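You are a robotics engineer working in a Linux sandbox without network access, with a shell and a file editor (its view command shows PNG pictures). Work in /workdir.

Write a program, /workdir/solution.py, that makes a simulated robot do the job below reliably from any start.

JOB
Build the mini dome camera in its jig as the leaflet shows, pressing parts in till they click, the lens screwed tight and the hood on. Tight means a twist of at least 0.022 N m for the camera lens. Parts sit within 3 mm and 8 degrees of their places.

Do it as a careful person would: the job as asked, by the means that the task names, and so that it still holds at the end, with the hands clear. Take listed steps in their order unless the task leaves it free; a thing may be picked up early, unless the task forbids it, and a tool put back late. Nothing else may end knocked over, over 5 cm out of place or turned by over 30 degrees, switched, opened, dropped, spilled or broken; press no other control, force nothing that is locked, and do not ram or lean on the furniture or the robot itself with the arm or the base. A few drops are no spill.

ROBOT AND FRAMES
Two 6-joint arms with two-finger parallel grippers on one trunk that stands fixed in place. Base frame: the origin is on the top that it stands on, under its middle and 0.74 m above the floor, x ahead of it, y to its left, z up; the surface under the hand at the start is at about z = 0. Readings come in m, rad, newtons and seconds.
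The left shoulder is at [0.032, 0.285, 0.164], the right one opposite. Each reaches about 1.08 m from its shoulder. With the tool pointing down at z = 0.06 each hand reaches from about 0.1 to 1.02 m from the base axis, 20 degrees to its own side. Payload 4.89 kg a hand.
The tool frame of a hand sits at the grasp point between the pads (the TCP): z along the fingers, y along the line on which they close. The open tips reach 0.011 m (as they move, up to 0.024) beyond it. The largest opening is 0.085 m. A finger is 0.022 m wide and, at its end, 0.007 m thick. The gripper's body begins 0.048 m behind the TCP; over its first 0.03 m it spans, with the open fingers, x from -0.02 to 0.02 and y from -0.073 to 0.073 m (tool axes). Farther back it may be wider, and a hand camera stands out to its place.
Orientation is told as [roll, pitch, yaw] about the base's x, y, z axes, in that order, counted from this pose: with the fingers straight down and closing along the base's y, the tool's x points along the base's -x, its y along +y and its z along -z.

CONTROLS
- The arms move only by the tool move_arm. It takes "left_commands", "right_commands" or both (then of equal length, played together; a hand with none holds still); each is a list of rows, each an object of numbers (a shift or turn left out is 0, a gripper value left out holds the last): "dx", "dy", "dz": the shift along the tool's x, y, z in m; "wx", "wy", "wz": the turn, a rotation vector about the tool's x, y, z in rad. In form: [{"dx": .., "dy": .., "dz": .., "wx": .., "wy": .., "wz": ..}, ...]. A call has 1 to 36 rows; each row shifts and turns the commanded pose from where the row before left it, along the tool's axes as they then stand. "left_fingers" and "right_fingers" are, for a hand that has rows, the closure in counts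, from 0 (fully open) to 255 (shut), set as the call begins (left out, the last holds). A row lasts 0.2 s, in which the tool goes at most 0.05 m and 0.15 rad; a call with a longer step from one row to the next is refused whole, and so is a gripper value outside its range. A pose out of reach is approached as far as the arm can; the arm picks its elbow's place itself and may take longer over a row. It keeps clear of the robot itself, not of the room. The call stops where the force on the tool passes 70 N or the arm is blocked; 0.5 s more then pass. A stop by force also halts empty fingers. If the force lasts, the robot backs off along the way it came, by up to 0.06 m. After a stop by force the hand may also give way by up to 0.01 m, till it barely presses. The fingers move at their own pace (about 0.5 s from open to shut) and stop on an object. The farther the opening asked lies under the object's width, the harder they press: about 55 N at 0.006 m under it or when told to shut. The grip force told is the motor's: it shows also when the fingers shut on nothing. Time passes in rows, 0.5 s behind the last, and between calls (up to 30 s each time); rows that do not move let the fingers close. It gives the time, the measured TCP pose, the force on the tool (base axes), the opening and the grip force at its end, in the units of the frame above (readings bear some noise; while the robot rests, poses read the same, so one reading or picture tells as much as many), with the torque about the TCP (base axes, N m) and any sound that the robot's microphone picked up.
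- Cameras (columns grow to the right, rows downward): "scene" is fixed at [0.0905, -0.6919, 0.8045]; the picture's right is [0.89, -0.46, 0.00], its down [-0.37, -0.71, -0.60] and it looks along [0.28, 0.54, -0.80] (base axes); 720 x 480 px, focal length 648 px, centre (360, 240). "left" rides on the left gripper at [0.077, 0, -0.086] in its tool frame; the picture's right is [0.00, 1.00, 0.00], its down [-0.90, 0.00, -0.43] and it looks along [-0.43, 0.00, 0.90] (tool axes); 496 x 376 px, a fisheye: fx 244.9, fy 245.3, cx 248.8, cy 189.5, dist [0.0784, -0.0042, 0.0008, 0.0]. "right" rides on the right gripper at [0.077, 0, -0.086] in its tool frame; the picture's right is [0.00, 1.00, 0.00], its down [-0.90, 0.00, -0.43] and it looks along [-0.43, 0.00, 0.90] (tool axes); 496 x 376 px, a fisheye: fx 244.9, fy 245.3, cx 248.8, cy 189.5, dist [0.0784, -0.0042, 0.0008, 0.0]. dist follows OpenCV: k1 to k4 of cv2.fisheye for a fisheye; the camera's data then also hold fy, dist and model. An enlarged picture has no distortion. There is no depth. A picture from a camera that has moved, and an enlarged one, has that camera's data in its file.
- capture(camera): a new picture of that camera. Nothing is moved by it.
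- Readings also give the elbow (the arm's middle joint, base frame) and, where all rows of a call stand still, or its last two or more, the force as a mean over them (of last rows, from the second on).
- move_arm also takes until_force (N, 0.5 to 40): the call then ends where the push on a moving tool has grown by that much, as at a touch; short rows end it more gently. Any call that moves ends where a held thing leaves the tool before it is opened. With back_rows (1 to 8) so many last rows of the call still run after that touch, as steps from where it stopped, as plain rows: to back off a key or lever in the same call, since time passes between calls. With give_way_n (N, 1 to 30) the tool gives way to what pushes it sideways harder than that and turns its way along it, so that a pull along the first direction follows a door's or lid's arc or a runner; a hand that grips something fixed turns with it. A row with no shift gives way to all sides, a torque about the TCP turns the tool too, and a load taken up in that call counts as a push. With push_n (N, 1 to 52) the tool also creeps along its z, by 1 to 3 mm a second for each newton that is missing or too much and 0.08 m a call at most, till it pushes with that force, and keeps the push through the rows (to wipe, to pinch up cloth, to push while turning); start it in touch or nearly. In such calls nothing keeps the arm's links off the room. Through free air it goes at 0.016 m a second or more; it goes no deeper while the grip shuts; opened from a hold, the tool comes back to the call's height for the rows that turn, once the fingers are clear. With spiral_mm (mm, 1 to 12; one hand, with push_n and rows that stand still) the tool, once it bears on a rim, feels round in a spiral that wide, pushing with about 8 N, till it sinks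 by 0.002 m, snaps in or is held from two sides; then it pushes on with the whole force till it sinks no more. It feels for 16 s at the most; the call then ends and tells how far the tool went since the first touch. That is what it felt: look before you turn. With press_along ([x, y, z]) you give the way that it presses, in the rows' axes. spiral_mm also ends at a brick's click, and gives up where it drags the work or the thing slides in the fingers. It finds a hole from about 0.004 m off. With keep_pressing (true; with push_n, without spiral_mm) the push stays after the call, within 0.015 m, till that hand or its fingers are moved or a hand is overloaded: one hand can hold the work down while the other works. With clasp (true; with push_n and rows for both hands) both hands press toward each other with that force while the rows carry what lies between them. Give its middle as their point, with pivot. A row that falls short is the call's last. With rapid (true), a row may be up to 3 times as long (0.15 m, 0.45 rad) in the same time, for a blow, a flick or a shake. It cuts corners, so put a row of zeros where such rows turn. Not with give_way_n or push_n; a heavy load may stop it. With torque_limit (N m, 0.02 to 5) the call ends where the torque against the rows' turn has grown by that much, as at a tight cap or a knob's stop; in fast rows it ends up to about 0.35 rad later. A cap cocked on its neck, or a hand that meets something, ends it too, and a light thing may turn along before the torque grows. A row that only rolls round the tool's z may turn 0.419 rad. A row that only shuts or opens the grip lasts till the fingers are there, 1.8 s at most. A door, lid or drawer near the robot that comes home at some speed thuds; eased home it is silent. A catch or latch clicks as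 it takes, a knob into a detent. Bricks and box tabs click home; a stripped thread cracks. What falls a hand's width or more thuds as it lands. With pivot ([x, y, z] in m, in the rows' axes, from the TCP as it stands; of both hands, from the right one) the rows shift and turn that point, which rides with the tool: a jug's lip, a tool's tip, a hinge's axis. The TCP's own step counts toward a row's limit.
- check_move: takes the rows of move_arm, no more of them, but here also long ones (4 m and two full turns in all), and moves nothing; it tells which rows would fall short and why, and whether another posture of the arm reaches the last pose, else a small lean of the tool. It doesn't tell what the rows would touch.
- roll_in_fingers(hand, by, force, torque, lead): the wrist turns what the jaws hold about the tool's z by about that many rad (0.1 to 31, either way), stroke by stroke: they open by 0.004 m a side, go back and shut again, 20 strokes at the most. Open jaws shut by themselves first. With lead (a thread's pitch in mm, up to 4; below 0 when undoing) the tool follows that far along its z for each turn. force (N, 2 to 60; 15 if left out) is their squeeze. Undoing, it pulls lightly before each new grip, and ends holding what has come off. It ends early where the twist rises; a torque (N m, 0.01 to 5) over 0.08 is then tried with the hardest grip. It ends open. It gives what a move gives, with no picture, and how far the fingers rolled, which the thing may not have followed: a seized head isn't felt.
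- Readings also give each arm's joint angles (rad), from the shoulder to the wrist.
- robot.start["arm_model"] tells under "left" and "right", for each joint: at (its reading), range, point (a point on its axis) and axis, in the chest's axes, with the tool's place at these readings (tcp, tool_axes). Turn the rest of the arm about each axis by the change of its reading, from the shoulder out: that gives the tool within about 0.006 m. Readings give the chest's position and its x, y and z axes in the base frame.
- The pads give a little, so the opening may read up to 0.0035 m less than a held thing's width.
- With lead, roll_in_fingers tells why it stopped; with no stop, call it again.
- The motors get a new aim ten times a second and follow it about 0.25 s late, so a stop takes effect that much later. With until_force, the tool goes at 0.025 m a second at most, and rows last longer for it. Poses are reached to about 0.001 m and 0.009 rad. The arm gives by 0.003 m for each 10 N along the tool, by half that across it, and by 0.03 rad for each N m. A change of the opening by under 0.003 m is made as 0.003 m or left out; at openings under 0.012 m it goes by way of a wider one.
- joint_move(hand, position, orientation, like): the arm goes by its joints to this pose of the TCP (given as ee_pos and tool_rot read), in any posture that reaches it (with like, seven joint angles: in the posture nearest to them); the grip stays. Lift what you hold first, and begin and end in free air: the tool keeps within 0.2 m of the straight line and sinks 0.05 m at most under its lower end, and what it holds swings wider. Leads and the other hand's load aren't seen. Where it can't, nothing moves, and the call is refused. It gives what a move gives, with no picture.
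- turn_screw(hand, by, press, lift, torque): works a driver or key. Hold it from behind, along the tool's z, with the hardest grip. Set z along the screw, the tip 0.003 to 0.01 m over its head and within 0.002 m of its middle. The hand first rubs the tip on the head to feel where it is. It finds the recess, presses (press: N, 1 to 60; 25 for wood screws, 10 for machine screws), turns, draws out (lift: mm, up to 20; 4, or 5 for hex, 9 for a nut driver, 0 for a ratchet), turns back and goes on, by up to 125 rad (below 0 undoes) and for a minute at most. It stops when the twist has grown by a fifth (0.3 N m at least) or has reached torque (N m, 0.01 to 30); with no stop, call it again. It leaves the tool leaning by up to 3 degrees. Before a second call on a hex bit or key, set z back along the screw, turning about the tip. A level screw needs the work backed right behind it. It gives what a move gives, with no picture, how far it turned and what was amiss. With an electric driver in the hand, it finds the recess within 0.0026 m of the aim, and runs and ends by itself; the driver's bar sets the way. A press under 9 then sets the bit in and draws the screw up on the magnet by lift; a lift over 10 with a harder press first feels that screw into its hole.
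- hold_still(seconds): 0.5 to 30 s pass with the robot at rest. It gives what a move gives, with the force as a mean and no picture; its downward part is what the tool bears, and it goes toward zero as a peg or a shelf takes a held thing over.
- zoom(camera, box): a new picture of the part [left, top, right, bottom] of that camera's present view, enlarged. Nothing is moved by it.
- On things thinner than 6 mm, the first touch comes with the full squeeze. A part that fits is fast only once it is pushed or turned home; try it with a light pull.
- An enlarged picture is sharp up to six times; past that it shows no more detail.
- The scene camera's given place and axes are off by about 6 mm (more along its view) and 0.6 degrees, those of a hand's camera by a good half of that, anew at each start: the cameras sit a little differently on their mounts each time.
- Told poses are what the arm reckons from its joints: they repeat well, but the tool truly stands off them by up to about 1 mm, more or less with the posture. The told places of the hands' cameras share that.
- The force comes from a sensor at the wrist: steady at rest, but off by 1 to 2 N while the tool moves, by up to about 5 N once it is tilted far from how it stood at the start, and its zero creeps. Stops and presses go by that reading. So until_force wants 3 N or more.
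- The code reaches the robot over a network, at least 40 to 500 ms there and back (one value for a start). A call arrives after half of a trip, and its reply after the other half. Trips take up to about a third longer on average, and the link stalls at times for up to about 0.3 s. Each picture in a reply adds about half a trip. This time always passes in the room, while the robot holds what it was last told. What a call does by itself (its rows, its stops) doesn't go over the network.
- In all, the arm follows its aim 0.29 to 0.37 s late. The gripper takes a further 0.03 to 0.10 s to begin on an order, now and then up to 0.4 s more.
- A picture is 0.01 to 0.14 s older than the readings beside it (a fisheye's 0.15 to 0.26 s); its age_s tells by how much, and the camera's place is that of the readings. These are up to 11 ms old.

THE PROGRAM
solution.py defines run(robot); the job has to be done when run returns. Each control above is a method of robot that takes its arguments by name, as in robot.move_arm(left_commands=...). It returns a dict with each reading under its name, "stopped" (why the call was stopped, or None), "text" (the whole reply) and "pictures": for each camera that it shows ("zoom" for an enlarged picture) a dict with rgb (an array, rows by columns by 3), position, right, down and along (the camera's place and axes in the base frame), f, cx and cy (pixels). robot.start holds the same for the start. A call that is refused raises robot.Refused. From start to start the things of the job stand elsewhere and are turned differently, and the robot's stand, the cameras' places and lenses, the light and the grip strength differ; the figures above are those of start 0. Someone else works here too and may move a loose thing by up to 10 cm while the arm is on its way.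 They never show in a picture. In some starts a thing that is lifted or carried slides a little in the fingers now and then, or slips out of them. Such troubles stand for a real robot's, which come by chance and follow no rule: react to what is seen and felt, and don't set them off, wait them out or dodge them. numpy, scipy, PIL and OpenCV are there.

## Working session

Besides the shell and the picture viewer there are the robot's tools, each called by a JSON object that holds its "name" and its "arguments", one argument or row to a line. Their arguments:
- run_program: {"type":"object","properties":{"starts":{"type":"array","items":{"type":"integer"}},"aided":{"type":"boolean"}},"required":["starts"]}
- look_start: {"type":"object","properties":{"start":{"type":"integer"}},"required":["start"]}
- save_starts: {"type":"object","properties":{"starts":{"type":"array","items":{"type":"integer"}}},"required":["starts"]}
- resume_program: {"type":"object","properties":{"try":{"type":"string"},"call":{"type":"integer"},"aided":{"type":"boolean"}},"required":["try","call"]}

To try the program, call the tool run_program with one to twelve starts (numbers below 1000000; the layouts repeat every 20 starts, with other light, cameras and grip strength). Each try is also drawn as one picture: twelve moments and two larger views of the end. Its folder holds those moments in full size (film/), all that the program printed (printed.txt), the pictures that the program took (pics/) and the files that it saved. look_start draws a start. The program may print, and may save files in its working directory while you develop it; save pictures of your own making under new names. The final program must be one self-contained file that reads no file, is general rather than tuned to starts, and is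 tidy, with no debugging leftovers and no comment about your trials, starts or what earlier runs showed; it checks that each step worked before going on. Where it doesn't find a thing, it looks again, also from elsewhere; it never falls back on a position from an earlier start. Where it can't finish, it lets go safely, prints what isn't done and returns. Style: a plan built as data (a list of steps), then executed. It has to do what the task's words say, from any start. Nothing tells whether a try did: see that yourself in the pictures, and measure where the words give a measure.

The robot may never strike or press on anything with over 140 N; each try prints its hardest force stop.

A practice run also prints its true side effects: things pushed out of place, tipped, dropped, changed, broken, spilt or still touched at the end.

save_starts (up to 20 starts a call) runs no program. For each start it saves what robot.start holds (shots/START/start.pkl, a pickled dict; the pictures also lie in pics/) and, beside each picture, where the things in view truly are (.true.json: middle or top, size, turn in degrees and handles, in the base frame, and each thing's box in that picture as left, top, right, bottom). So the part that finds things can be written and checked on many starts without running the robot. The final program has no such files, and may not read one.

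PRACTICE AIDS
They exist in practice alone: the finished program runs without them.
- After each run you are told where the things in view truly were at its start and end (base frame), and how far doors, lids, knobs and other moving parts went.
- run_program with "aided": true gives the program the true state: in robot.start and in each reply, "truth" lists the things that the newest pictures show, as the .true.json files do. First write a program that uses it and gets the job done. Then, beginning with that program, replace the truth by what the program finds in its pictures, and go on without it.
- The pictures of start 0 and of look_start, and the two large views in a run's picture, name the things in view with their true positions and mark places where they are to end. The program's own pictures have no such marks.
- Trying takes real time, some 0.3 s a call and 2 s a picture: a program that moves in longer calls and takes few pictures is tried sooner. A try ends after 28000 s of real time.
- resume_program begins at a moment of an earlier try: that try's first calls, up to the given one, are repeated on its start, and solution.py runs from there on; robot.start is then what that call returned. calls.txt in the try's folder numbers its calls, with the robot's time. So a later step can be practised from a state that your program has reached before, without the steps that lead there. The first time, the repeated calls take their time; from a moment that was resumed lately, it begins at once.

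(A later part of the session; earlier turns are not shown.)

```bash
cd /workdir; cat dev/c_view.py dev/e_bench.py
```

```text
# ---------------------------------------------------------------- pictures and fitting shapes to them

# Colours as log(red / green), log(blue / green) and log(brightness), each against the kit board's: mean, then spread.
COLOURS = {
    "board": ((0.00, 0.00, 0.00), (0.04, 0.04, 0.35)),
    "pale": ((0.17, -0.18, 0.15), (0.05, 0.07, 0.40)),
    "dark": ((0.11, -0.08, -1.00), (0.07, 0.08, 0.42)),
    "blue": ((-0.10, 0.24, -0.50), (0.10, 0.11, 0.40)),
    "gold": ((0.34, -0.80, -0.45), (0.10, 0.28, 0.50)),
    "green": ((-0.40, -0.48, -0.70), (0.22, 0.16, 0.45)),
    "orange": ((0.74, -0.56, -0.35), (0.14, 0.18, 0.45)),
    "red": ((0.65, -0.12, -0.45), (0.24, 0.08, 0.45)),
}
LOOKS = {"white": "pale", "cream": "pale", "metal": "pale", "glass": "dark"}


def board_colour(pictures):
    """The kit board's colour as one camera shows it: the bluest large area in its pictures."""
    pixels = np.vstack([cv2.blur(rgb, (7, 7))[::4, ::4].reshape(-1, 3) for rgb in pictures]) + 6.0
    blueness = pixels[:, 2] / pixels[:, 1]
    return np.median(pixels[blueness > np.percentile(blueness, 96) * 0.975], axis=0)


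def sample(image, pixels):
    """The image's values at pixel positions, given as an array (rows, columns, 2)."""
    pixels = pixels.astype(np.float32) - 0.5
    return cv2.remap(image, pixels[..., 0], pixels[..., 1], cv2.INTER_LINEAR, borderMode=cv2.BORDER_REPLICATE)


def cut_out(maps, corner, size):
    """A window of the maps, with zeros where it lies outside them."""
    window = np.zeros((len(maps), *size[::-1]), np.float32)
    low, high = np.clip([corner, corner + size], 0, maps.shape[:0:-1])
    if (high > low).all():
        (left, top), (right, bottom) = low - corner, high - corner
        window[:, top:bottom, left:right] = maps[:, low[1]:high[1], low[0]:high[0]]
    return window


def camera_pose(picture):
    axes = np.transpose([picture["right"], picture["down"], picture["along"]])
    return pose(picture["position"], Rotation.from_matrix(axes).as_matrix())


class View:
    """An enlarged picture of a hand camera, with the bodies that stood in its way."""

    def __init__(self, picture, mount, bodies=(), board_colour=None):
        self.told = camera_pose(picture)
        self.camera = self.told @ mount
        self.focal, self.centre = picture["f"], np.array([picture["cx"], picture["cy"]])
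        self.rgb = np.ascontiguousarray(picture["rgb"])
        self.size = np.array(self.rgb.shape[1::-1])
        self.bodies, self.board_colour = list(bodies), board_colour
        self.tone = cv2.GaussianBlur(np.sqrt(self.rgb.astype(np.float32) + 4), (0, 0), 1.0)
        self.grain = float(np.median(np.linalg.norm(np.diff(self.tone, axis=0), axis=2))) + 0.004

    @property
    def eye(self):
        return self.camera[:3, 3]

    def relative_to(self, origin):
        """The same view, told in another frame."""
        view = copy(self)
        view.camera = inverse(origin) @ self.camera
        view.bodies = [(shape, inverse(origin) @ place) for shape, place in self.bodies]
        return view

    def project(self, points, camera=None):
        local = apply(inverse(self.camera if camera is None else camera), points)
        return self.centre + self.focal * local[..., :2] / local[..., 2:]

    def on_level(self, pixels, z):
        """Where the rays through these pixels meet the level z."""
        flat = (np.asarray(pixels, float) - self.centre) / self.focal
        rays = np.concatenate([flat, np.ones_like(flat[..., :1])], -1) @ self.camera[:3, :3].T
        return self.eye + rays * (z - self.eye[2]) / rays[..., 2:]

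    def covers(self, pixels, margin=3):
        return ((pixels > margin) & (pixels < self.size - margin)).all(-1)

    def sees(self, point, margin=0):
        return self.pixel_size(point) > 0 and bool(self.covers(self.project(point), margin))

    def pixel_size(self, point):
        return float((point - self.eye) @ self.camera[:3, 2]) / self.focal

    @cached_property
    def colour_maps(self):
        """For each colour, how likely each pixel is to have it."""
        logs = np.log((cv2.GaussianBlur(self.rgb.astype(np.float32), (0, 0), 1.0) + 6) / np.float32(self.board_colour))
        hue = np.stack([logs[..., 0] - logs[..., 1], logs[..., 2] - logs[..., 1], logs.mean(2)])
        odds = np.array([(1 + (((hue - mean) / spread) ** 2).sum(0) / 8) ** -5.5 / spread.prod()
                         for mean, spread in np.float32(list(COLOURS.values()))[..., None, None]])
        return np.float16(odds / odds.sum(0))

    def colour_map(self, colour):
        return np.float32(self.colour_maps[list(COLOURS).index(colour)])

    @lru_cache(maxsize=6)
    def clues(self, shrink):
        """Shrunk maps of edges in eight directions and of the colours: above zero for, below zero against."""
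        def shrunk(image):
            return cv2.resize(image, None, fx=1 / shrink, fy=1 / shrink, interpolation=cv2.INTER_AREA)

        across, down = (cv2.Sobel(shrunk(self.tone), -1, *order) / 8 for order in ((1, 0), (0, 1)))
        cosine, sine = (across ** 2 - down ** 2).sum(2), 2 * (across * down).sum(2)
        power, near = np.hypot(cosine, sine) + 1e-9, np.ones((3, 3))
        ridges = power / (power + (4 * self.grain) ** 2 * shrink) * power / cv2.dilate(power, near)
        facing = [np.maximum(0, cosine * np.cos(a) + sine * np.sin(a)) / power for a in np.arange(8) * np.pi / 4]
        edges = [cv2.GaussianBlur(cv2.dilate(np.float32(ridges * each ** 2), near), (0, 0), 1.0) for each in facing]
        colours = [shrunk(self.colour_map(colour)) for colour in COLOURS]
        return np.array([np.float16(layer - 0.3) for layer in edges + colours])

    def patches(self, colour, z, size):
        """The middle, on the level z, and the length of each patch that has a colour, in shade or under glare too."""
        masks = [cv2.morphologyEx(self.colour_map(colour), cv2.MORPH_CLOSE, np.ones((5, 5))) > 0.5]
        masks += [self.colour_map("board") < 0.5] * (colour in ("dark", "pale"))
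        if colour == "dark":
            span = int(1.2 * size / self.pixel_size(self.on_level(self.centre, z)))
            masks.append(cv2.morphologyEx(np.log(self.tone.mean(2)), cv2.MORPH_BLACKHAT, np.ones((span, span))) > 0.17)
        for mask in masks:
            mask = cv2.morphologyEx(np.uint8(mask), cv2.MORPH_OPEN, np.ones((3, 3)))
            for border in cv2.findContours(mask, cv2.RETR_LIST, cv2.CHAIN_APPROX_SIMPLE)[0]:
                middle, radius = cv2.minEnclosingCircle(border)
                if -cv2.contourArea(border, True) > (0.1 if colour == "orange" else 0.7) * radius ** 2:
                    point = self.on_level(middle, z)
                    yield point, 2 * radius * self.pixel_size(point)

    def spill(self, shape, place, colour):
        """How much of a colour shows just outside a shape, where there should be none."""
        rim = cv2.convexHull(np.float32(self.project(apply(place, shape.corners))))[:, 0]
        rim = np.vstack([rim, (rim + np.roll(rim, 1, 0)) / 2])
        middle = (rim.min(0) + rim.max(0)) / 2
        return float(sample(self.colour_map(colour), (middle + 1.3 * (rim - middle))[None]).mean())

    def faces_of(self, shape, place, count, others=()):
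        """Pixels of visible surface points, their colours, and weights that add up to the share that nothing hides."""
        points, faces = shape.scatter(count)
        points, keep = apply(place, points), shape.faces_toward(place, self.eye)[faces]
        keep[keep] = in_sight(points[keep], self.eye, [(shape, place)])
        colours = np.array([list(COLOURS).index(LOOKS.get(paint, paint)) for paint in shape.paints[faces[keep]]], int)
        weights = np.bincount(colours)[colours] ** -0.5
        free = in_sight(points[keep], self.eye, [*self.bodies, *others])
        return self.project(points[keep][free]), colours[free], weights[free] / (weights.sum() + 1e-9)

    def evidence(self, shape, place, offsets, others=()):
        """How far the picture speaks for the shape lying at each of the offsets from a place."""
        middle = apply(place, shape.middle) if shape.radius < 0.1 else self.on_level(self.centre, place[2, 3])
        size = min(shape.radius, 55 * MM)
        shrink = max(1.0, round(size / self.pixel_size(middle) / 15) / 2)
        _, pixels, normals = self.edges_of(shape, place, 50 * shape.radius / size, others, margin=-200)
        dots, colours, weights = self.faces_of(shape, place, 200, others)
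        layers = np.r_[np.round(np.arctan2(normals[:, 1], normals[:, 0]) * 8 / np.pi).astype(int) % 8, 8 + colours]
        weights = np.r_[np.full(len(pixels), 0.6 * weights.sum() / (len(pixels) + 5)), 0.4 * weights].astype(np.float32)
        spots = (np.clip(np.vstack([pixels, dots]), -200, self.size + 200) // shrink).astype(int)
        shifts = np.round((self.project(middle + offsets) - self.project(middle)) / shrink).astype(int)
        if not len(spots):
            return np.zeros(len(offsets))
        corner, window = spots.min(0) + shifts.min(0), np.ptp(shifts, axis=0) + 1
        maps = cut_out(self.clues(shrink), corner, np.ptp(spots, axis=0) + window)
        spots, shifts = spots - spots.min(0), shifts - shifts.min(0)
        windows = sliding_window_view(maps, window[::-1], (1, 2))[layers, spots[:, 1], spots[:, 0]]
        return np.tensordot(weights, windows, 1)[shifts[:, 1], shifts[:, 0]]

    def edges_of(self, shape, place, count, others=(), margin=3):
        """Visible outline points of a shape (its own frame), their pixels and their normals there."""
        points, directions = outline(shape, place, self.eye, 2 * np.pi * shape.radius / count)
        world = apply(place, points)
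        pixels = self.project(world)
        keep = self.covers(pixels, margin)
        keep[keep] = in_sight(world[keep], self.eye, [*self.bodies, *others, (shape, place)])
        along = unit(self.project(apply(place, points + 1e-4 * directions)) - pixels)
        return points[keep], pixels[keep], along[keep][:, ::-1] * [1, -1]

    def nearest_edges(self, pixels, normals, reach):
        """For each outline point: how far along its normal the picture has an edge, and how clear it is."""
        steps = np.arange(-np.ceil(reach) - 2, np.ceil(reach) + 2.1, 0.5)
        line = pixels[:, None] + steps[:, None] * normals[:, None]
        aside = (normals[:, ::-1] * [1.5, -1.5])[:, None]
        tones = (sample(self.tone, line - aside) + sample(self.tone, line) + sample(self.tone, line + aside)) / 3
        slope = np.linalg.norm(tones[:, 2:] - tones[:, :-2], axis=2)
        before, here, after = slope[:, :-2], slope[:, 1:-1], slope[:, 2:]
        offsets = steps[2:-2]
        clearness = here ** 2 / (here ** 2 + (4 * self.grain) ** 2)
        merit = ((here >= before) & (here > after)) * clearness * here ** 0.4 * np.exp(-(offsets / reach) ** 2)
        best = np.arange(len(pixels)), merit.argmax(1)
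        bend = np.minimum(before[best] - 2 * here[best] + after[best], -1e-9)
        found = offsets[best[1]] + np.clip(0.25 * (before[best] - after[best]) / bend, -0.5, 0.5)
        return found, clearness[best] * (merit[best] > 0)


def adjust(shape, views, arrange, spreads, reaches, others=(), start=None, count=110):
    """Finds the values for which arrange(values) -> (pose, cameras) lays the shape on the pictures' edges.

    spreads tells how far each value is expected to lie from zero. Also gives the share of the outline that is met.
    """
    values, spreads, support = np.zeros(len(spreads)) if start is None else start, np.asarray(spreads, float), 0.0
    for reach in reaches:
        place, cameras = arrange(values)
        pairs = []
        for number, (view, camera) in enumerate(zip(views, cameras)):
            view.camera = camera
            points, pixels, normals = view.edges_of(shape, place, count, others)
            if len(points):
                found, clearness = view.nearest_edges(pixels, normals, reach)
                pairs.append((number, points, normals, (pixels * normals).sum(1) + found, clearness))
        if not pairs:
            return values, 0.0

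        def misses(guess):
            place, cameras = arrange(guess)
            return np.concatenate([(views[n].project(apply(place, points), cameras[n]) * normals).sum(1) - aim
                                   for n, points, normals, aim, _ in pairs])

        clearness = np.concatenate([pair[-1] for pair in pairs])
        miss = misses(values)
        slopes = np.stack([(misses(values + 1e-5 * row) - miss) / 1e-5 for row in np.eye(len(values))], 1)
        step = np.zeros(len(values))
        for _ in range(4):
            weights = 0.1 * clearness / (1 + ((miss + slopes @ step) / (0.3 * reach)) ** 2)
            step = -np.linalg.solve(slopes.T @ (weights[:, None] * slopes) + np.diag(spreads ** -2),
                                    slopes.T @ (weights * miss) + values / spreads ** 2)
        values = values + step
        support = float(np.mean(clearness * np.exp(-((miss + slopes @ step) / 1.5) ** 2)))
    for view, camera in zip(views, arrange(values)[1]):
        view.camera = camera
    return values, support


def refine(shape, place, views, spreads, slack, others=()):
    """The pose that fits the pictures best, from one that is off by the slack at most, and its merit from 0 to 1."""
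    centred, cameras = place @ pose(shape.middle), [view.camera for view in views]

    def arrange(values):
        return nudged(centred, values) @ pose(-shape.middle), cameras

    reach = np.clip(slack / min(view.pixel_size(centred[:3, 3]) for view in views), 3, 25)
    values, support = adjust(shape, views, arrange, spreads, np.geomspace(reach, 2, 6), others)
    place, agreement, count = arrange(values)[0], 0.0, 1e-6
    for view in views:
        dots, colours, weights = view.faces_of(shape, place, 300, others)
        inside = view.covers(dots)
        columns, rows = dots[inside].astype(int).T
        agreement += weights[inside] @ view.colour_maps[colours[inside], rows, columns]
        count += weights[inside].sum()
    return place, (0.65 * support + 0.35 * agreement / count) * min(1.0, count / 0.6)


def best(fits):
    return max(fits, key=lambda fit: fit[1], default=(None, 0.0))


def lattice(span, step, heights=(0.0,)):
    side = np.arange(-span, span + step / 2, step)
    return np.stack(np.meshgrid(side, side, heights), -1).reshape(-1, 3)


def match(shape, guesses, offsets, views, spreads, others=(), tries=3):
    """The best pose, and its merit, among guesses that may each be shifted by one of the offsets."""
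    ranked = []
    for place in guesses:
        near = [view for view in views if view.sees(apply(place, shape.middle))]
        if near:
            total = sum(view.evidence(shape, place, offsets, others) for view in near) / len(near)
            total -= np.abs(offsets[:, 2])
            ranked.append((total.max(), shifted(place, offsets[total.argmax()]), near))
    ranked.sort(key=lambda entry: -entry[0])
    slack = 0.13 * min(shape.radius, 55 * MM)
    return best(refine(shape, place, near, spreads, slack, others) for _, place, near in ranked[:tries])


# ---------------------------------------------------------------- finding things

RESTING = (3 * MM, 3 * MM, 3 * MM, 0.12, 0.12, 0.2)   # how far a fit may stray from its guess
LEVEL = (3 * MM, 3 * MM, 0.3 * MM, 0.002, 0.002, 0.1)
UNMOVED = (1.5 * MM, 1.5 * MM, 0.1 * MM, 0.001, 0.001, 0.02)
GLIMPSED, FOUND, SURE = 0.35, 0.5, 0.68               # merits
MIDWAY = np.array([0.38, 0, 0])                       # where both arms reach well


def resting_turns(part, attitudes):
    """The different looks of a part in these attitudes, as rotation matrices."""
    for down in attitudes:
        axial = abs(down[2]) > 0.99
        span = 2 * np.pi if not axial else 2 * np.pi / part.symmetry if part.symmetry else 0.1
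        for yaw in np.arange(0, span - 0.01, np.pi / 12):
            yield turn(yaw * Z) @ shortest_turn(down, -Z)


def leaning_turns(rotation, leans=(0.22, 0.44)):
    return [turn(lean * way) @ rotation for lean in leans for way in circle(1, 0, count=8)]


class Bench:
    """What is known to lie where."""

    def __init__(self):
        self.places, self.last_seen = {}, {}
        self.fitted, self.lifted = [BASE], set()
        self.fumbles = Counter()   # how often each pinch didn't hold
        self.false_clues = []      # points at which a close look showed no part
        self.board = self.leaflet = None
        self.stands = np.empty((0, 3))

    def ground(self, points):
        """The height of the table, the kit board or the camera's decks under the points."""
        if self.board is None:
            return np.full(np.shape(points)[:-1], BOARD_TOP)
        local = apply(inverse(self.board), points) - KIT_BOARD.middle
        on_board = (np.abs(local[..., :2]) < KIT_BOARD.corners.max(0)[:2] - KIT_BOARD.middle[:2] + MM).all(-1)
        off_axis = np.linalg.norm((points - self.places[BASE][:3, 3])[..., :2], axis=-1)
        decks = [MM * height * (off_axis < MM * radius) for part, radius, height in DECKS if part in self.fitted]
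        return BOARD_TOP * on_board + np.max(decks, 0)

    def behind_leaflet(self, points, beside=5 * MM):
        """How deep the points lie in the space that the leaning leaflet and the wall behind it take."""
        local = apply(inverse(self.leaflet), points)
        depth = local @ np.array([np.sin(np.pi / 3), 0, -np.cos(np.pi / 3)]) + 2 * MM
        back, width, top = LEAFLET.corners.max(0)
        depth = np.minimum(np.minimum(depth, top - local[..., 2]), width + beside - np.abs(local[..., 1]))
        return np.maximum(depth, local[..., 0] - back - 15 * MM)

    def middle(self, part):
        return apply(self.places[part], part.shape.middle)

    def loose_kin(self, part):
        return [each for parts in LOOK_ALIKES if part in parts for each in parts if each not in self.fitted]

    def lose(self, part):
        self.last_seen[part] = self.middle(part)
        del self.places[part]

    def bodies(self, without=()):
        return [(part.shape, place) for part, place in self.places.items() if part not in without]

    def points(self, without=()):
        """Points on the stands and the parts."""
        clouds = [apply(place, part.cloud) for part, place in self.places.items() if part not in without]
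        return np.vstack([self.stands, *clouds])

    def free_spot(self, part):
        """A point on the kit board with room for a part and a hand, within easy reach."""
        spots = apply(self.board, list(product(np.arange(-0.03, 0.15, 0.02), np.arange(-0.28, 0.29, 0.02), [0])))
        room = cKDTree(self.points(without=[part])[:, :2]).query(spots[:, :2])[0]
        merits = np.minimum(room, part.shape.radius + 0.05) - 0.05 * np.linalg.norm(spots - MIDWAY, axis=1)
        return spots[merits.argmax()]

    def resting(self, part, rotation, point):
        """The pose of a part that rests, turned so, with its middle over a point."""
        beneath = self.stands[np.linalg.norm(self.stands[:, :2] - point[:2], axis=1) < 0.55 * part.shape.radius]
        level = max([self.ground(point), *beneath[:, 2]])
        middle = rotation @ part.shape.middle
        return pose([*(point - middle)[:2], level - (part.shape.corners @ rotation[2]).min()], rotation)

    def level_off(self, part, place):
        """The exact resting pose where the part is close to one, else its pose as it is."""
        turns = np.array([(place @ turned)[:3, :3] for turned in part.spins(360)])
        downs = np.einsum("tij,aj->tai", turns, part.attitudes)
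        number, attitude = np.unravel_index(downs[..., 2].argmin(), downs.shape[:2])
        down, middle = downs[number, attitude], apply(place, part.shape.middle)
        rested = self.resting(part, shortest_turn(down, -Z) @ turns[number], middle)
        near = angle_between(down, -Z) < 0.1 and np.linalg.norm(apply(rested, part.shape.middle) - middle) < 2.2 * MM
        return rested if near else place @ pose(rotation=place[:3, :3].T @ turns[number])

    def neighbours(self, part):
        """The loose parts that lie close to a part, the nearest first."""
        plan = cKDTree(apply(self.places[part], part.cloud)[:, :2])
        gaps = {other: plan.query(apply(place, other.cloud)[:, :2], distance_upper_bound=0.06)[0].min()
                for other, place in self.places.items() if other not in (part, *self.fitted)}
        return sorted((other for other in gaps if gaps[other] < np.inf), key=gaps.get)

    def lying_on(self, part):
        """The loose parts that reach over a part, so that it can't be lifted."""
        below = apply(self.places[part], part.cloud)
        plan = cKDTree(below[:, :2])
        for other in self.neighbours(part):
            above = apply(self.places[other], other.cloud)
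            apart, nearest = plan.query(above[:, :2], distance_upper_bound=1.5 * MM)
            over = np.isfinite(apart)
            if over.sum() > 10 and np.mean(above[over, 2] - below[nearest[over], 2]) > 0:
                yield other

    def taken(self, point, part):
        """Whether the leaflet or another known part explains what shows at a point."""
        if self.leaflet is not None and self.behind_leaflet(point, 0) > 0:
            return True
        may_lie_on = list(self.places) if part is RING else [RING] * (part is CIRCUIT_BOARD)
        if part in self.lifted:
            may_lie_on += [other for other in self.fitted if not other.paint == part.paint == "dark"]
        radius = part.shape.radius
        return any(other not in (part, *may_lie_on) and other.shape.radius > 0.6 * radius
                   and np.linalg.norm((apply(place, other.cloud) - point)[:, :2], axis=1).min() < 0.2 * radius
                   for other, place in self.places.items())

    def times_refuted(self, point):
        return sum(np.linalg.norm(point - other) < 0.03 for other in self.false_clues)

    def clues_to(self, part, views, thorough=True):
        """Points where patches of the part's colour, or of its dark end, show in its size."""
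        points, size = [], 2 * part.shape.radius
        colours = [part.paint] + ["dark"] * (part is HOOD or (thorough and part is POWER_MODULE))
        for view, colour in product(views, colours):
            least = 0.55 if colour == "dark" and part is not HOOD else 0.3
            for point, length in view.patches(colour, BOARD_TOP + part.shape.middle[2], size):
                point = view.on_level(view.project(point), self.ground(point) + part.shape.middle[2])
                if least * size < length < 1.35 * size and not self.taken(point, part):
                    points.append((abs(np.log(length / (0.9 * size))), point))
        chosen = []
        for _, point in sorted(points, key=lambda entry: entry[0]):
            if all(np.linalg.norm(point - other) > 0.25 * size for other in chosen):
                chosen.append(point)
        return chosen

    def fit(self, part, views, point, thorough, believed=None):
        """The part's best pose near a point, and its merit."""
        radius, others = part.shape.radius, self.bodies(without=[part])
        offsets = lattice(0.6 * radius + 3 * MM, radius / 20, np.arange(-8 * MM, 13 * MM, max(2 * MM, radius / 12)))

        def best_of(rotations, guesses=()):
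            guesses = [*guesses, *(self.resting(part, rotation, point) for rotation in rotations)]
            place, merit = match(part.shape, guesses, offsets, views, RESTING, others)
            if place is None:
                return None, 0.0
            spill = min((view.spill(part.shape, place, part.paint) for view in views if view.sees(point)), default=0)
            sunk = (self.resting(part, place[:3, :3], apply(place, part.shape.middle)) - place)[2, 3] / MM
            upturned = max(0.0, -place[2, 2])
            doubts = 0.25 * spill * (part.paint == "dark") + 0.08 * np.clip(sunk - 1, 0, 1) + 0.04 * upturned
            return place, merit - doubts

        usual = part.attitudes[:4] if thorough or part.paint != "dark" else part.attitudes[:1]
        fits = [best_of(resting_turns(part, [down])) for down in usual]
        if believed is not None:
            fits += [best_of([], [believed])]
        if thorough and best(fits)[1] < SURE:
            fits += [best_of(resting_turns(part, part.attitudes[4:]))]
        if (thorough or part is RING) and 0 < best(fits)[1] < SURE:
            fits += [best_of(leaning_turns(best(fits)[0][:3, :3]))]
        return best(fits)

    def spot(self, parts, views, thorough):
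        """Notes where each missing one of some parts shows best; of look-alikes, the best fit gets a spot."""
        parts = [part for part in parts if part not in self.places]
        fits = [(*self.fit(part, views, point, thorough), part)
                for part in parts for point in self.clues_to(part, views, thorough)]
        for place, merit, part in sorted(fits, key=lambda fit: -fit[1]):
            if merit > FOUND and part not in self.places and not self.taken(apply(place, part.shape.middle), part):
                self.places[part] = place

    def find_base(self, views):
        """The base's pose and its merit; the gland tells how it is turned."""
        rough = best(match(BASE.shape, [self.resting(BASE, np.eye(3), point)], lattice(40 * MM, 2 * MM), views, LEVEL)
                     for point in self.clues_to(BASE, views))
        if rough[0] is None:
            return rough
        turned = [rough[0] @ spin(yaw) for yaw in np.arange(-0.56, 0.57, 0.07)]
        return best([rough, match(BASE.shape, turned, lattice(2 * MM, 2 * MM), views, LEVEL)])

    def find_fixtures(self, views):
        base = self.places[BASE]
        values, _ = adjust(KIT_BOARD, views, lambda values: (nudged(base, values), [view.camera for view in views]),
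                           LEVEL, (16, 10, 6, 3), count=500)
        self.board = nudged(base, values)
        self.stands = apply(self.board, STANDS.cloud())
        guess = self.board @ pose([240 * MM, 0, -BOARD_TOP])
        offsets = lattice(0.12, 2 * MM) @ self.board[:3, :3].T
        offsets = offsets[np.abs(offsets @ self.board[:3, 0]) < 19 * MM]
        views = [view for view in views if view.on_level(view.centre, 0)[0] > self.board[0, 3] + 0.1]
        total = sum(view.evidence(LEAFLET, guess, offsets) for view in views)
        self.leaflet = refine(LEAFLET, shifted(guess, offsets[total.argmax()]), views, LEVEL, 4 * MM)[0]


def fit_mount(views, base):
    """From a camera's pictures of the base: how it sits on its hand, the base's pose, and the fit's support."""
    spreads = np.array([5 * MM, 5 * MM, 0.05 * MM, 1e-5, 1e-5, 0.05, 3.5 * MM, 3.5 * MM, 6 * MM, 0.005, 0.005, 0.005])
    base = pose([*base[:2, 3], BOARD_TOP], turn(turn_between(np.eye(4), base) * Z))
    middle, spots = apply(base, BASE.shape.middle), []
    for view in views:
        sight = unit(view.eye - middle) * np.linalg.norm(view.eye - middle) / 0.2
        guesses = [shifted(base, nearer * MM * sight) for nearer in range(-12, 13, 3)]
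        place, _ = match(BASE.shape, guesses, lattice(22 * MM, 0.5 * MM), [view], (4 * MM,) * 3 + LEVEL[3:], tries=4)
        spots.append(apply(inverse(view.camera) @ place, BASE.shape.middle))

    def arrange(values):
        return nudged(base, values[:6]), [view.told @ nudged(np.eye(4), values[6:]) for view in views]

    def misses(values):
        place, cameras = arrange(values)
        expected = np.array([apply(inverse(camera) @ place, BASE.shape.middle) for camera in cameras])
        ranges = np.linalg.norm(expected, axis=1) - np.linalg.norm(spots, axis=1)
        return np.r_[np.ravel(unit(expected) - unit(np.array(spots))) / 0.002, ranges / (1.5 * MM), values / spreads]

    rough = least_squares(misses, np.zeros(12), x_scale=spreads, loss="soft_l1").x
    deeper = np.r_[np.zeros(6), 3 * MM * unit(spots[2]), np.zeros(3)]
    values, support = best(adjust(BASE.shape, views, arrange, spreads, (5, 4, 3, 3, 2, 2), start=start, count=150)
                           for start in (rough, rough + deeper, rough - deeper))
    base, cameras = arrange(values)
    yaw, _ = adjust(BASE_MARKS, views, lambda yaw: (base @ spin(yaw[0]), cameras), [0.1], (16, 12, 8, 5, 3, 2),
                    [(BASE.shape, base)], count=400)
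    return nudged(np.eye(4), values[6:]), base @ spin(yaw[0]), support
```

```bash
cd /workdir; cat dev/g_job.py
```

```text
# ---------------------------------------------------------------- looking for parts

CLEAR = 0.11          # hands and what they hold travel above this height
STAND_OFF = 0.085     # a hand looks from this far back before it takes a part
CLOSE_LOOK = 0.115    # from this far, at the kit
WARY_LOOK = 0.2       # at something unknown beside the kit
WIDE_LOOK = 0.28      # round the place where a part went missing
SURVEYS = (           # looks over the bench: the hands' x and backward lean, the left hand's stops in y, the right's
    (0.42, 0.0, (0.36, 0.15), (-0.48, -0.27, -0.06)),
    (0.42, 0.35, (0.5, 0.3, 0.1), (-0.55, -0.32, -0.1)),
    (0.46, 0.0, (0.66, 0.46, 0.26, 0.05), (-0.68, -0.38, -0.16)),
    (0.57, 0.0, (0.55, 0.33, 0.11), (-0.55, -0.33, -0.11)),
)


class Setback(Exception):
    """A step went wrong and has to be begun again."""


def backed(tool, by):
    return tool @ pose(-by * Z)


class Scout:
    """Moves the hands over the bench and finds things with their cameras."""

    def __init__(self, robot):
        self.readings = dict(robot.start, clicks=0)
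        self.arms = [Arm(robot, self.readings, side) for side in ("left", "right")]
        self.bench = Bench()
        self.surveys = cycle(SURVEYS)

    def check_grip(self, arm):
        part = arm.part
        if part and not arm.gripping:
            self.bench.last_seen[part] = apply(arm.tool @ arm.hold, part.shape.middle) * [1, 1, 0]
            self.bench.fumbles[arm.grip.pinch] += 1
            arm.part = None
            raise Setback(f"the {part.name} slipped out of the fingers")

    def travel(self, arm, goal, opening=None):
        """Goes up, across and down, over the parts and clear of the leaflet and the shoulders."""
        points = hand_points(round(arm.opening, 2))
        if arm.part:
            points = np.vstack([points, apply(arm.hold, arm.part.shape.corners)])
        for height in np.arange(CLEAR, 0.35, 0.04):
            ends = [shifted(end, max(0.0, height - apply(end, points)[:, 2].min()) * Z) for end in (arm.tool, goal)]
            way = arm.way([*ends, goal])
            way[1:-1] = [shifted(tool, arm.outward(tool)) for tool in way[1:-1]]
            depths = (self.bench.behind_leaflet(apply(tool, points)).max() for tool in way)
            if self.bench.leaflet is None or all(depth < -4 * MM for depth in depths):
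                break
        arrived = arm.follow(way, opening=opening)
        self.check_grip(arm)
        if not arrived:
            arm.blocked.append(goal)
            raise Setback(f"the {arm.side} arm didn't get through")

    def park(self, arm):
        spot = tool_down([0.5, 0.36 * arm.sign, 0.6])
        if distance(arm.tool, spot) > 0.02:
            self.travel(arm, spot)

    def lead(self, arm):
        """Gives one arm the bench to itself."""
        self.park(self.arms[arm is self.arms[0]])

    def survey(self):
        """For each arm, pictures of its half of the bench; each time from other places."""
        x, lean, *stops = next(self.surveys)
        views = {arm: [] for arm in self.arms}
        for arm, line in zip(self.arms, stops):
            self.lead(arm)
            for y in line:
                tool = tool_down([x, y, 0.36]) @ spin(lean, Y)
                self.travel(arm, tool, WIDE_OPEN)
                views[arm] += [arm.look(apply(tool, [behind, 0, 0.36]), 0.135) for behind in (0.17, -0.03)]
        return views

    def set_up(self):
        """Finds the base and the parts, and learns how each hand's camera sits."""
        views = self.survey()
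        for arm in self.arms:
            arm.board_colour = board_colour([view.rgb for view in views[arm]])
            for view in views[arm]:
                view.board_colour = arm.board_colour
        everything = sum(views.values(), [])
        base, _ = self.bench.find_base(everything)
        if base is None:
            raise Setback("the base is nowhere to be seen")
        for arm in self.arms[::-1]:
            base = self.calibrate(arm, base)
            for view in views[arm]:
                view.camera = view.told @ arm.mount
        self.bench.places[BASE] = base
        self.bench.find_fixtures(everything)
        for thorough in (False, True):
            for parts in LOOK_ALIKES:
                self.bench.spot(parts, everything, thorough)

    def calibrate(self, arm, base):
        self.lead(arm)
        middle, views = base[:3, 3], []
        level = min(np.arange(-1.5, 1.5, 0.1), key=lambda yaw: strain(arm, tool_down(middle + 0.2 * Z, yaw)))
        for height, yaw, radius in ((0.29, 0, 0.1), (0.117, -2, 0.075), (0.117, 0, 0.075), (0.117, 2, 0.075)):
            self.travel(arm, tool_down(middle + height * Z, level + yaw))
            views.append(arm.look(middle, radius))
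        mount, base, support = fit_mount(views, base)
        if support < 0.62:
            raise Setback(f"the {arm.side} camera doesn't show the base clearly")
        arm.mount = mount
        return base

    def viewpoints(self, arm, point, back, along):
        """Two tool poses from which the arm's camera sees a point from different sides, best along a direction."""
        options, chosen, lowest = [], [], min(0.14, back - 0.02)
        for lean, way, yaw in product((0, 0.25, 0.5), circle(1, 0, count=8), np.arange(-2.5, 3, 0.5)):
            tool = backed(pose(point, turn(lean * way) @ tool_down(point, yaw)[:3, :3]), back)
            points = apply(tool, hand_points(WIDE_OPEN))
            if ((lean or way[0] == 1) and points[:, 2].min() > lowest
                    and self.bench.behind_leaflet(points).max() < -0.015):
                options.append((tool, unit(apply(tool, arm.camera_on_tool[:3, 3]) - point)))
        for _ in range(2):
            costs = [(abs(angle_between(sight, Z) - 0.5) + 0.1 * tool[0, 0] + 0.2 * angle_between(tool[:3, 2], -Z)
                      + sum(2 * max(0.0, 0.8 - angle_between(sight, before)) for _, before in chosen)
                      + 1.5 * (1 - abs(sight @ along)), (tool, sight)) for tool, sight in options]
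            view = cheapest(costs, lambda option: (strain(arm, option[0]), option))[1]
            chosen += [view] if view else []
        return [tool for tool, _ in chosen]

    def views_of(self, point, radius, arm=None, back=CLOSE_LOOK, along=np.zeros(3)):
        arm = arm or self.arms[int(point[1] < self.bench.places[BASE][1, 3] + 0.02)]
        self.lead(arm)
        views = []
        for tool in self.viewpoints(arm, point, back, along):
            self.travel(arm, tool, WIDE_OPEN)
            views.append(arm.look(point, radius))
        return views

    def identify(self, part, point):
        """Looks closely at a point, and notes the exact pose of the part, or of a look-alike, that lies there."""
        bench, kin = self.bench, self.bench.loose_kin(part)
        here = {each: bench.places[each] for each in kin
                if each in bench.places and np.linalg.norm(bench.middle(each) - point) < each.shape.radius}
        for each in here:
            bench.lose(each)
        axis = here[part][:3, 2] * [1, 1, 0] if part is MICROPHONE and here else np.zeros(3)
        back = CLOSE_LOOK if here or bench.ground(point) > 0 else WARY_LOOK
        views = self.views_of(point, part.shape.radius + 0.025, back=back, along=axis)
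        fits = {part: bench.fit(part, views, point, True, here.get(part))}
        if fits[part][1] < SURE:
            fits.update({each: bench.fit(each, views, point, True, here.get(each)) for each in kin if each is not part})
        winner = max(fits, key=lambda each: fits[each][1] + 0.05 * (each is part))
        if fits[winner][1] > FOUND:
            if winner in bench.places:
                bench.last_seen[part] = bench.middle(winner)
            bench.places[winner] = bench.level_off(winner, fits[winner][0])
        else:
            bench.false_clues.append(point)

    def search(self, part):
        """Looks for a part round where it was last or else all over the bench, then closely wherever it may be."""
        bench, kin = self.bench, self.bench.loose_kin(part)
        if part in bench.last_seen:
            views, doubles = self.views_of(bench.last_seen.pop(part), 0.14, back=WIDE_LOOK), []
        else:
            views = sum(self.survey().values(), [])
            doubles = [bench.middle(each) for each in kin if each in bench.places]
        bench.spot(kin, views, True)
        points = [bench.middle(part)] if part in bench.places else []
        if part in bench.lifted:
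            points.append(apply(bench.places[BASE] @ part.seat, part.shape.middle))
        clues = sorted(bench.clues_to(part, views), key=bench.times_refuted)
        for point in [*points, *clues[:4], *doubles]:
            self.identify(part, point)
            if part in bench.places:
                return
        bench.last_seen.pop(part, None)

    def locate(self, part):
        """Finds a loose part's exact pose."""
        if part in self.bench.places:
            self.identify(part, self.bench.middle(part))
        for _ in range(2):
            if part not in self.bench.places:
                self.search(part)
        if part not in self.bench.places:
            raise Setback(f"the {part.name} is nowhere to be seen")


# ---------------------------------------------------------------- handling parts

class Hands(Scout):
    """Takes parts, passes them on and sets them down."""

    def close_on(self, stance, part):
        """From just behind a stance, moves in, a little deeper after a fumble, and shuts the fingers on the part."""
        arm, grip = stance.arm, stance.grip
        tool = backed(stance.tool, -0.5 * MM * min(2, self.bench.fumbles[grip.pinch]))
        near = backed(tool, 12 * MM)
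        if arm.feel_to(near, 8):
            arm.settle(near)
            arm.feel_to(tool)
        if distance(arm.tool, tool) < 2.5 * MM:
            arm.grip_lightly(grip.width)
            if arm.gripping and -4.8 * MM < arm.opening - grip.width < 2 * MM:
                hold = inverse(arm.tool) @ stance.place
                arm.part, arm.grip, arm.hold = part, grip, shifted(hold, (inverse(grip.tool) - hold)[1, 3] * Y)
                return
            self.bench.fumbles[grip.pinch] += 1
        else:
            arm.blocked.append(tool)
        self.withdraw(arm, grip.openings[1])
        raise Setback(f"the fingers didn't get round the {part.name}")

    def withdraw(self, arm, opening):
        arm.set_opening(opening)
        arm.part = None
        arm.play([{"dz": -0.016}] * 4)

    def take(self, stance, part):
        arm, bench = stance.arm, self.bench
        self.lead(arm)
        self.travel(arm, backed(stance.tool, STAND_OFF), stance.grip.openings[1])
        view = arm.look(bench.middle(part), part.shape.radius + 0.02)
        others = bench.bodies(without=[part])
        place, merit = match(part.shape, [stance.place], lattice(3 * MM, 0.5 * MM), [view], UNMOVED, others)
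        if merit < GLIMPSED:
            raise Setback(f"the {part.name} isn't where it was")
        self.close_on(Stance(arm, stance.grip, place), part)
        del bench.places[part]
        bench.lifted.add(part)
        arm.move(shifted(arm.tool, 0.04 * Z), stride=0.008)
        self.check_grip(arm)

    def check_hold(self, arm):
        """Looks how the part sits in the fingers: as it was taken, or plainly slid or swung."""
        part, shape = arm.part, arm.part.shape
        view = arm.look(apply(arm.tool @ arm.hold, shape.middle), shape.radius + 0.02).relative_to(arm.tool)
        self.check_grip(arm)
        steady = refine(shape, arm.hold, [view], (1.5 * MM, 0.4 * MM, 0.7 * MM, 0.01, 0.015, 0.01), 2 * MM)
        pads = pose((tip_length(arm.opening) - 3 * MM) * Z)
        swung = [pads @ spin(angle, Y) @ inverse(pads) @ arm.hold for angle in np.arange(-0.45, 0.46, 0.09)]
        down = unit(-arm.tool[2, :3] * [1, 0, 1])
        slides = np.array([by * down + aside * np.cross(down, Y)
                           for by in np.arange(-6, 10, 0.5) for aside in (-0.6, 0, 0.6)])
        slid, merit = match(shape, swung, slides * MM, [view], (MM, 0.4 * MM, MM, 0.02, 0.1, 0.02))
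        moved = view.project(apply(slid, shape.corners)) - view.project(apply(steady[0], shape.corners))
        shows = np.linalg.norm(moved, axis=1).max() * view.pixel_size(slid[:3, 3]) > MM
        arm.hold = slid if shows and merit > max(0.65, steady[1] + 0.07) else steady[0]

    def hand_over(self, give, receive):
        giver, taker, part = give.arm, receive.arm, give.arm.part
        self.travel(giver, give.place @ inverse(giver.hold))
        self.travel(taker, backed(receive.tool, 0.06), receive.grip.openings[1])
        self.check_hold(giver)
        place = giver.tool @ giver.hold
        view = taker.look(apply(place, part.shape.middle), part.shape.radius + 0.02)
        view.bodies.append(giver.fingers)
        spreads, slides = (MM, MM, MM, 0.02, 0.02, 0.02), np.outer(np.arange(-3, 6, 0.5) * MM, giver.tool[:3, 2])
        seen, _ = best([refine(part.shape, place, [view], spreads, 2.5 * MM),
                        match(part.shape, [place], slides, [view], spreads)])
        self.close_on(Stance(taker, receive.grip, seen @ inverse(give.place) @ receive.place), part)
        self.withdraw(giver, give.grip.openings[1])
        self.park(giver)

    def set_down(self, arm, tool):
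        """Lowers what the hand holds until it rests, with the tool at about this pose, and lets go."""
        self.travel(arm, shifted(tool, 15 * MM * Z))
        arm.feel_to(shifted(tool, -3 * MM * Z), 4)
        self.bench.places[arm.part] = arm.tool @ arm.hold
        self.withdraw(arm, arm.grip.openings[1])

    def free_hands(self):
        """Sets whatever is still in a hand on a free spot."""
        for arm in self.arms:
            self.check_grip(arm)
            if arm.part:
                self.lead(arm)
                spot, shape = self.bench.free_spot(arm.part), arm.part.shape
                lowest = max(tip_length(arm.opening), apply(arm.hold, shape.corners)[:, 2].max())
                offset = apply(arm.hold, shape.middle) * [1, 1, 0] + lowest * Z
                tools = [tool_down(spot, yaw) @ pose(-offset) for yaw in np.arange(-1.5, 1.6, 0.5)]
                self.set_down(arm, min(tools, key=lambda tool: strain(arm, tool)))

    def pick_up(self, part, stances):
        """Gets the part into the hand of the last of a route's stances, and gives that stance."""
        self.take(stances[0], part)
        if len(stances) > 2:
            self.hand_over(*stances[1:3])
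        return stances[-1]

    def set_aside(self, part):
        """Moves a part whose pose is known to a free spot; tells whether there is a way to."""
        stances = route_aside(self.bench, part, self.arms)
        if stances:
            put = self.pick_up(part, stances)
            self.set_down(put.arm, put.place @ inverse(put.arm.hold))
        return bool(stances)

    def make_room(self, part):
        """Sets aside the nearest of a part's neighbours that can be moved."""
        for other in self.bench.neighbours(part):
            self.locate(other)
            if self.set_aside(other):
                break

    def fetch(self, part, end):
        """Gets the part into the hand that can set it at the end; gives the stance in which to do so."""
        self.locate(part)
        for other in list(self.bench.lying_on(part)):
            self.locate(other)
            if other in self.bench.lying_on(part) and self.set_aside(other):
                self.locate(part)
        stances = route(self.bench, part, end, self.arms)
        if (not stances or angle_between(stances[-1].tool[:3, 2], -Z) > 0.3) and self.set_aside(part):
            self.locate(part)
            stances = route(self.bench, part, end, self.arms)
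        if not stances:
            self.make_room(part)
            raise Setback(f"no grip on the {part.name} is free")
        return self.pick_up(part, stances)
```

```bash
cd /workdir; cat dev/h_assembly.py
```

```text
# ---------------------------------------------------------------- building the camera

ATTEMPTS = 8          # at each step
TIGHT = 0.022         # the twist on the lens, in N m


@dataclass(frozen=True)
class Step:
    """How a part goes in. Heights are in mm above its seat."""
    part: Part
    then: tuple           # the Builder's methods that check it and make it fast
    clear: float          # above this height it can touch nothing
    mouth: float          # here it enters what guides it
    inside: float = 2.3   # below this height it has surely done so
    drop: float = 0.0     # it is let go here, as the fingers can't follow it farther
    push: float = 0.0     # the force, in N, with which it is pushed home in the grip
    clicks: bool = True
    thumb: tuple = ()     # the height, and the opening, at which fingertips can press on it


class Gauge:
    """Tells the twist on a thread from the wrist's noisy readings, against those of easy turning."""

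    def __init__(self, idle):
        self.easy, self.readings = list(idle), list(idle)

    def twists(self, count):
        return np.array(self.readings[-count:]) - np.mean(self.easy[-30:])

    @property
    def resists(self):
        return self.twists(2).max() > 0.6 * TIGHT

    @property
    def tight(self):
        """Whether the twist has been high enough for a while and rises steeply, or for a long while."""
        return self.twists(8 if self.twists(2).mean() > 2 * TIGHT else 16).mean() > TIGHT

    def note(self, reading):
        if not self.resists:
            self.easy.append(reading)
        self.readings.append(reading)


class Builder(Hands):
    """Fits parts to the base."""

    def __init__(self, robot):
        super().__init__(robot)
        self.fitter = None      # the arm that set the last part in
        self.clicks_due = 0     # clicks, less pops, that are heard if all that is fitted holds

    @property
    def clicked(self):
        return self.readings["clicks"] >= self.clicks_due

    def check_base(self, arm):
        """Looks where exactly the base stands, as seen from this hand in this posture."""
        bench = self.bench
        mark = CIRCUIT_BOARD if CIRCUIT_BOARD in bench.fitted and arm.part is not HOOD else BASE
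        view = arm.look(bench.middle(mark), mark.shape.radius + 5 * MM)
        held = [(arm.part.shape, arm.tool @ arm.hold)] if arm.part else []
        others = bench.bodies(without=[mark]) + held
        fits = [refine(mark.shape, bench.places[mark] @ spin(yaw), [view], UNMOVED, 2.5 * MM, others)
                for yaw in ([0] if mark is BASE else [0, -0.06, 0.06, -0.12, 0.12])]
        place, _ = best([(fits[0][0], 1.06 * fits[0][1]), *fits[1:]])
        change = place @ inverse(bench.places[mark])
        for part in bench.fitted:
            bench.places[part] = change @ bench.places[part]

    def press(self, arm, most, lowest, till_click=True):
        """Presses down ever harder, till it clicks or the force or the height is at its limit; then eases off."""
        for _ in range(16):
            if (till_click and self.clicked) or arm.load[2] > most - 1.5 or arm.tool[2, 3] < lowest:
                break
            arm.bear(min(most, arm.load[2] + 6))
        for _ in range(4):
            if arm.load[2] > 4 or np.linalg.norm(arm.load[:2]) > 3:
                arm.bear(1)

    def insert(self, step):
        """Fetches the part and sets it into its seat."""
        part, bench = step.part, self.bench
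        lift = pose((step.drop + 1.1) * MM * Z) if step.drop else np.eye(4)
        stance = self.fetch(part, bench.places[BASE] @ part.seat @ lift)
        arm, seat = stance.arm, inverse(bench.places[BASE]) @ stance.place @ inverse(lift)

        def tool_at(height):
            return shifted(bench.places[BASE] @ seat, height * MM * Z) @ inverse(arm.hold)

        def height():
            return (arm.tool @ arm.hold - bench.places[BASE] @ seat)[2, 3] / MM

        def inside(margin=0.0):
            return height() < step.inside + margin or (step.clicks and self.clicked)

        self.clicks_due = self.readings["clicks"] + step.clicks
        if step.push > 5:
            arm.set_opening(arm.grip.width - FIRM)
        self.travel(arm, tool_at(step.clear + 12))
        for _ in range(3):
            self.check_hold(arm)
            self.check_base(arm)
            arm.move(tool_at(step.clear + 10))
            if arm.feel_to(tool_at(step.mouth + 2), 4):
                arm.settle(tool_at(step.mouth + 2))
                arm.feel_to(tool_at(step.drop or -2), 4)
            self.check_grip(arm)
            if step.push and not inside():
                arm.feel_round()
            if inside(0.6):
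                break
            arm.move(shifted(arm.tool, (step.clear + 12 - height()) * MM * Z), stride=0.008)
        else:
            raise Setback(f"the {part.name} doesn't go into its seat")
        if step.push:
            self.press(arm, step.push, tool_at(-3)[2, 3], step.clicks)
        self.withdraw(arm, arm.grip.openings[1])
        self.fitter, bench.places[part] = arm, bench.places[BASE] @ seat
        bench.fitted.append(part)
        for each in self.arms:
            each.blocked.clear()

    def inspect(self, step):
        """Looks whether the part lies in its seat; if not, it counts as loose again."""
        part, bench = step.part, self.bench
        seat, others = bench.places[part], bench.bodies(without=[part])
        views = self.views_of(bench.middle(part), max(0.03, part.shape.radius + 0.012), self.fitter)
        seated = refine(part.shape, seat, views, (MM, MM, MM, 0.015, 0.015, 0.1), 2 * MM, others)
        guesses = [pose(seat[:3, 3], rotation) for rotation in [seat[:3, :3], *leaning_turns(seat[:3, :3], (0.1, 0.3))]]
        offsets = lattice(8 * MM, MM, np.arange(0, step.mouth + 4, 2) * MM)
        astray, merit = match(part.shape, guesses, offsets, views, RESTING, others)
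        place, merit = best([seated, (astray, merit - 0.06)])
        lean = angle_between(place[:3, 2], Z)
        rise = (place - seat)[2, 3] + lean * part.shape.radius
        if merit < GLIMPSED or distance(place, seat) > 2.5 * MM or lean > 0.06 or rise > 2.9 * MM:
            bench.fitted.remove(part)
            bench.places[part] = place
            raise Setback(f"the {part.name} doesn't lie in its seat")

    def over_axis(self, arm, point, opening, yaws):
        """The upright tool pose, at the easiest of some yaws, that has the fingertips at a point."""
        tools = [tool_down(point + tip_length(opening) * Z, yaw) for yaw in yaws]
        return min(tools, key=lambda tool: strain(arm, tool))

    def click(self, step):
        """Presses the part home till it clicks, or else has twice borne the whole force and shows in its seat."""
        for _ in range(2):
            if not self.clicked:
                pressed = self.thumb(step)
                if not self.clicked:
                    self.inspect(step)
                    if not pressed:
                        raise Setback(f"the fingertips didn't get onto the {step.part.name}")
        if not self.clicked:
            print(f"The {step.part.name} is pressed fully into its seat, but no click was heard.")

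    def thumb(self, step):
        """Presses on the part with the fingertips; tells whether they met it at the height that is due."""
        arm, (height, opening) = self.fitter, MM * np.array(step.thumb)
        yaws = turn_between(np.eye(4), self.bench.places[BASE])[2] + np.pi / 4 * np.array([-3, -1, 1, 3])
        tool = self.over_axis(arm, apply(self.bench.places[step.part], height * Z), opening, yaws)
        self.lead(arm)
        self.travel(arm, shifted(tool, 45 * MM * Z), opening)
        if arm.feel_to(shifted(tool, 5 * MM * Z)):
            arm.settle(shifted(tool, 5 * MM * Z))
            arm.feel_to(shifted(tool, -2 * MM * Z), 4)
        met = distance(arm.tool, tool) < 3 * MM
        if met:
            self.press(arm, 52, tool[2, 3] - 4 * MM)
        arm.play([{"dz": -0.018}] * 3)
        return met

    def stroke(self, arm, gauge, push):
        """Turns what the fingers hold bit by bit, more slowly once it resists, till it is tight or the stroke ends."""
        turned = 0.0
        arm.bear(push)
        while turned < 1.35 and not gauge.tight:
            roll = 0.035 if gauge.resists else 0.138
            arm.bear(push, roll)
            gauge.note(arm.twist)
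            turned += roll

    def screw(self, step):
        """Turns the lens in with a light grip, bearing on it so that the base doesn't turn along."""
        arm, width = self.fitter, step.part.pinches[0].width * MM
        neck = apply(self.bench.places[step.part], 5.3 * MM * Z)
        level = self.over_axis(arm, neck, width, np.arange(-1.5, 1.6, 0.25))
        start, loose = level @ spin(-0.7), width + 8 * MM
        self.travel(arm, shifted(start, 20 * MM * Z), loose)
        self.check_base(arm)
        start[:2, 3] = self.bench.places[step.part][:2, 3]
        arm.feel_to(shifted(start, 3 * MM * Z))
        gauge = Gauge(arm.twists_at_rest(20))
        for number in range(24):
            arm.settle(shifted(start, 2 * MM * Z))
            arm.feel_to(start)
            arm.set_opening(width - 2.5 * MM)
            if not arm.gripping:
                break
            self.stroke(arm, gauge, push=7 if number else 0)
            if gauge.tight:
                break
            arm.set_opening(loose)
            start[:2, 3] = arm.tool[:2, 3]
            arm.move(shifted(arm.tool, 3 * MM * Z), shifted(start, 3 * MM * Z))
        self.withdraw(arm, loose)
        if not gauge.tight:
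            raise Setback(f"the {step.part.name} doesn't get tight")
        print(f"The {step.part.name} is tight, at a twist of {gauge.twists(4).mean():.3f} N m.")

    def square_up(self, _):
        """Sets the base straight in its jig, by closing the fingers loosely round its gland."""
        arm, board = self.fitter, self.bench.board
        yaws = turn_between(np.eye(4), board)[2] + np.array([0, np.pi])
        gland = self.bench.places[BASE][:3, 3] + board[:3, :3] @ [69 * MM, 0, 1.8 * MM]
        tool = self.over_axis(arm, gland, 10 * MM, yaws)
        self.travel(arm, shifted(tool, 20 * MM * Z), 32 * MM)
        arm.feel_to(tool)
        if distance(arm.tool, tool) < 2 * MM:
            for opening in (22, 16, 10):
                arm.set_opening(opening * MM)
        self.withdraw(arm, 32 * MM)

    def carry_out(self, step):
        self.free_hands()
        if BASE not in self.bench.places:
            self.set_up()
        if step.part not in self.bench.fitted:
            self.insert(step)
        for action in step.then:
            getattr(self, action)(step)

    def clear_away(self):
        self.free_hands()
        for arm in self.arms:
            self.park(arm)


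PLAN = [
    Step(RING, ("inspect",), clear=8.5, mouth=8.5, inside=12, drop=8.5, clicks=False),
    Step(CIRCUIT_BOARD, ("inspect", "click"), clear=17, mouth=12, push=6, thumb=(1.9, 22)),
    Step(MICROPHONE, ("click",), clear=5, mouth=4, push=18, thumb=(14.1, 0)),
    Step(SPEAKER, ("click",), clear=5, mouth=4, push=18, thumb=(13.2, 0)),
    Step(POWER_MODULE, ("click",), clear=6, mouth=5, push=18, thumb=(17.1, 0)),
    Step(PAN_RING, ("click",), clear=8, mouth=5, inside=3, push=18, thumb=(6, 0)),
    Step(EYEBALL, ("click",), clear=20, mouth=8.2, inside=5, push=18, thumb=(28.8, 0)),
    Step(SENSOR, ("click",), clear=7, mouth=6, inside=4, push=18, thumb=(16.9, 0)),
    Step(LAMP, ("inspect", "click"), clear=11, mouth=11, inside=9, drop=1.8, push=4, clicks=False, thumb=(10.9, 0)),
    Step(LENS, ("inspect", "screw", "click"), clear=5, mouth=5, inside=3.2, drop=2.3, clicks=False, thumb=(15.6, 0)),
    Step(LINER, ("inspect", "click"), clear=50, mouth=25, inside=20, push=8, clicks=False, thumb=(50.3, 0)),
    Step(HOOD, ("click", "square_up"), clear=69, mouth=6, push=32, thumb=(37, 64)),
]


def persist(action, robot):
    """Begins an action again after each setback; tells whether it came to its end."""
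    for _ in range(ATTEMPTS):
        try:
            action()
            return True
        except (Setback, robot.Refused, np.linalg.LinAlgError) as setback:
            print(f"Setback: {setback}.")
    return False


def run(robot):
    builder = Builder(robot)
    for number, step in enumerate(PLAN):
        if not persist(lambda: builder.carry_out(step), robot):
            print("Not done:", ", ".join(later.part.name for later in PLAN[number:]))
            break
        print(f"The {step.part.name} is in.")
    persist(builder.clear_away, robot)
```

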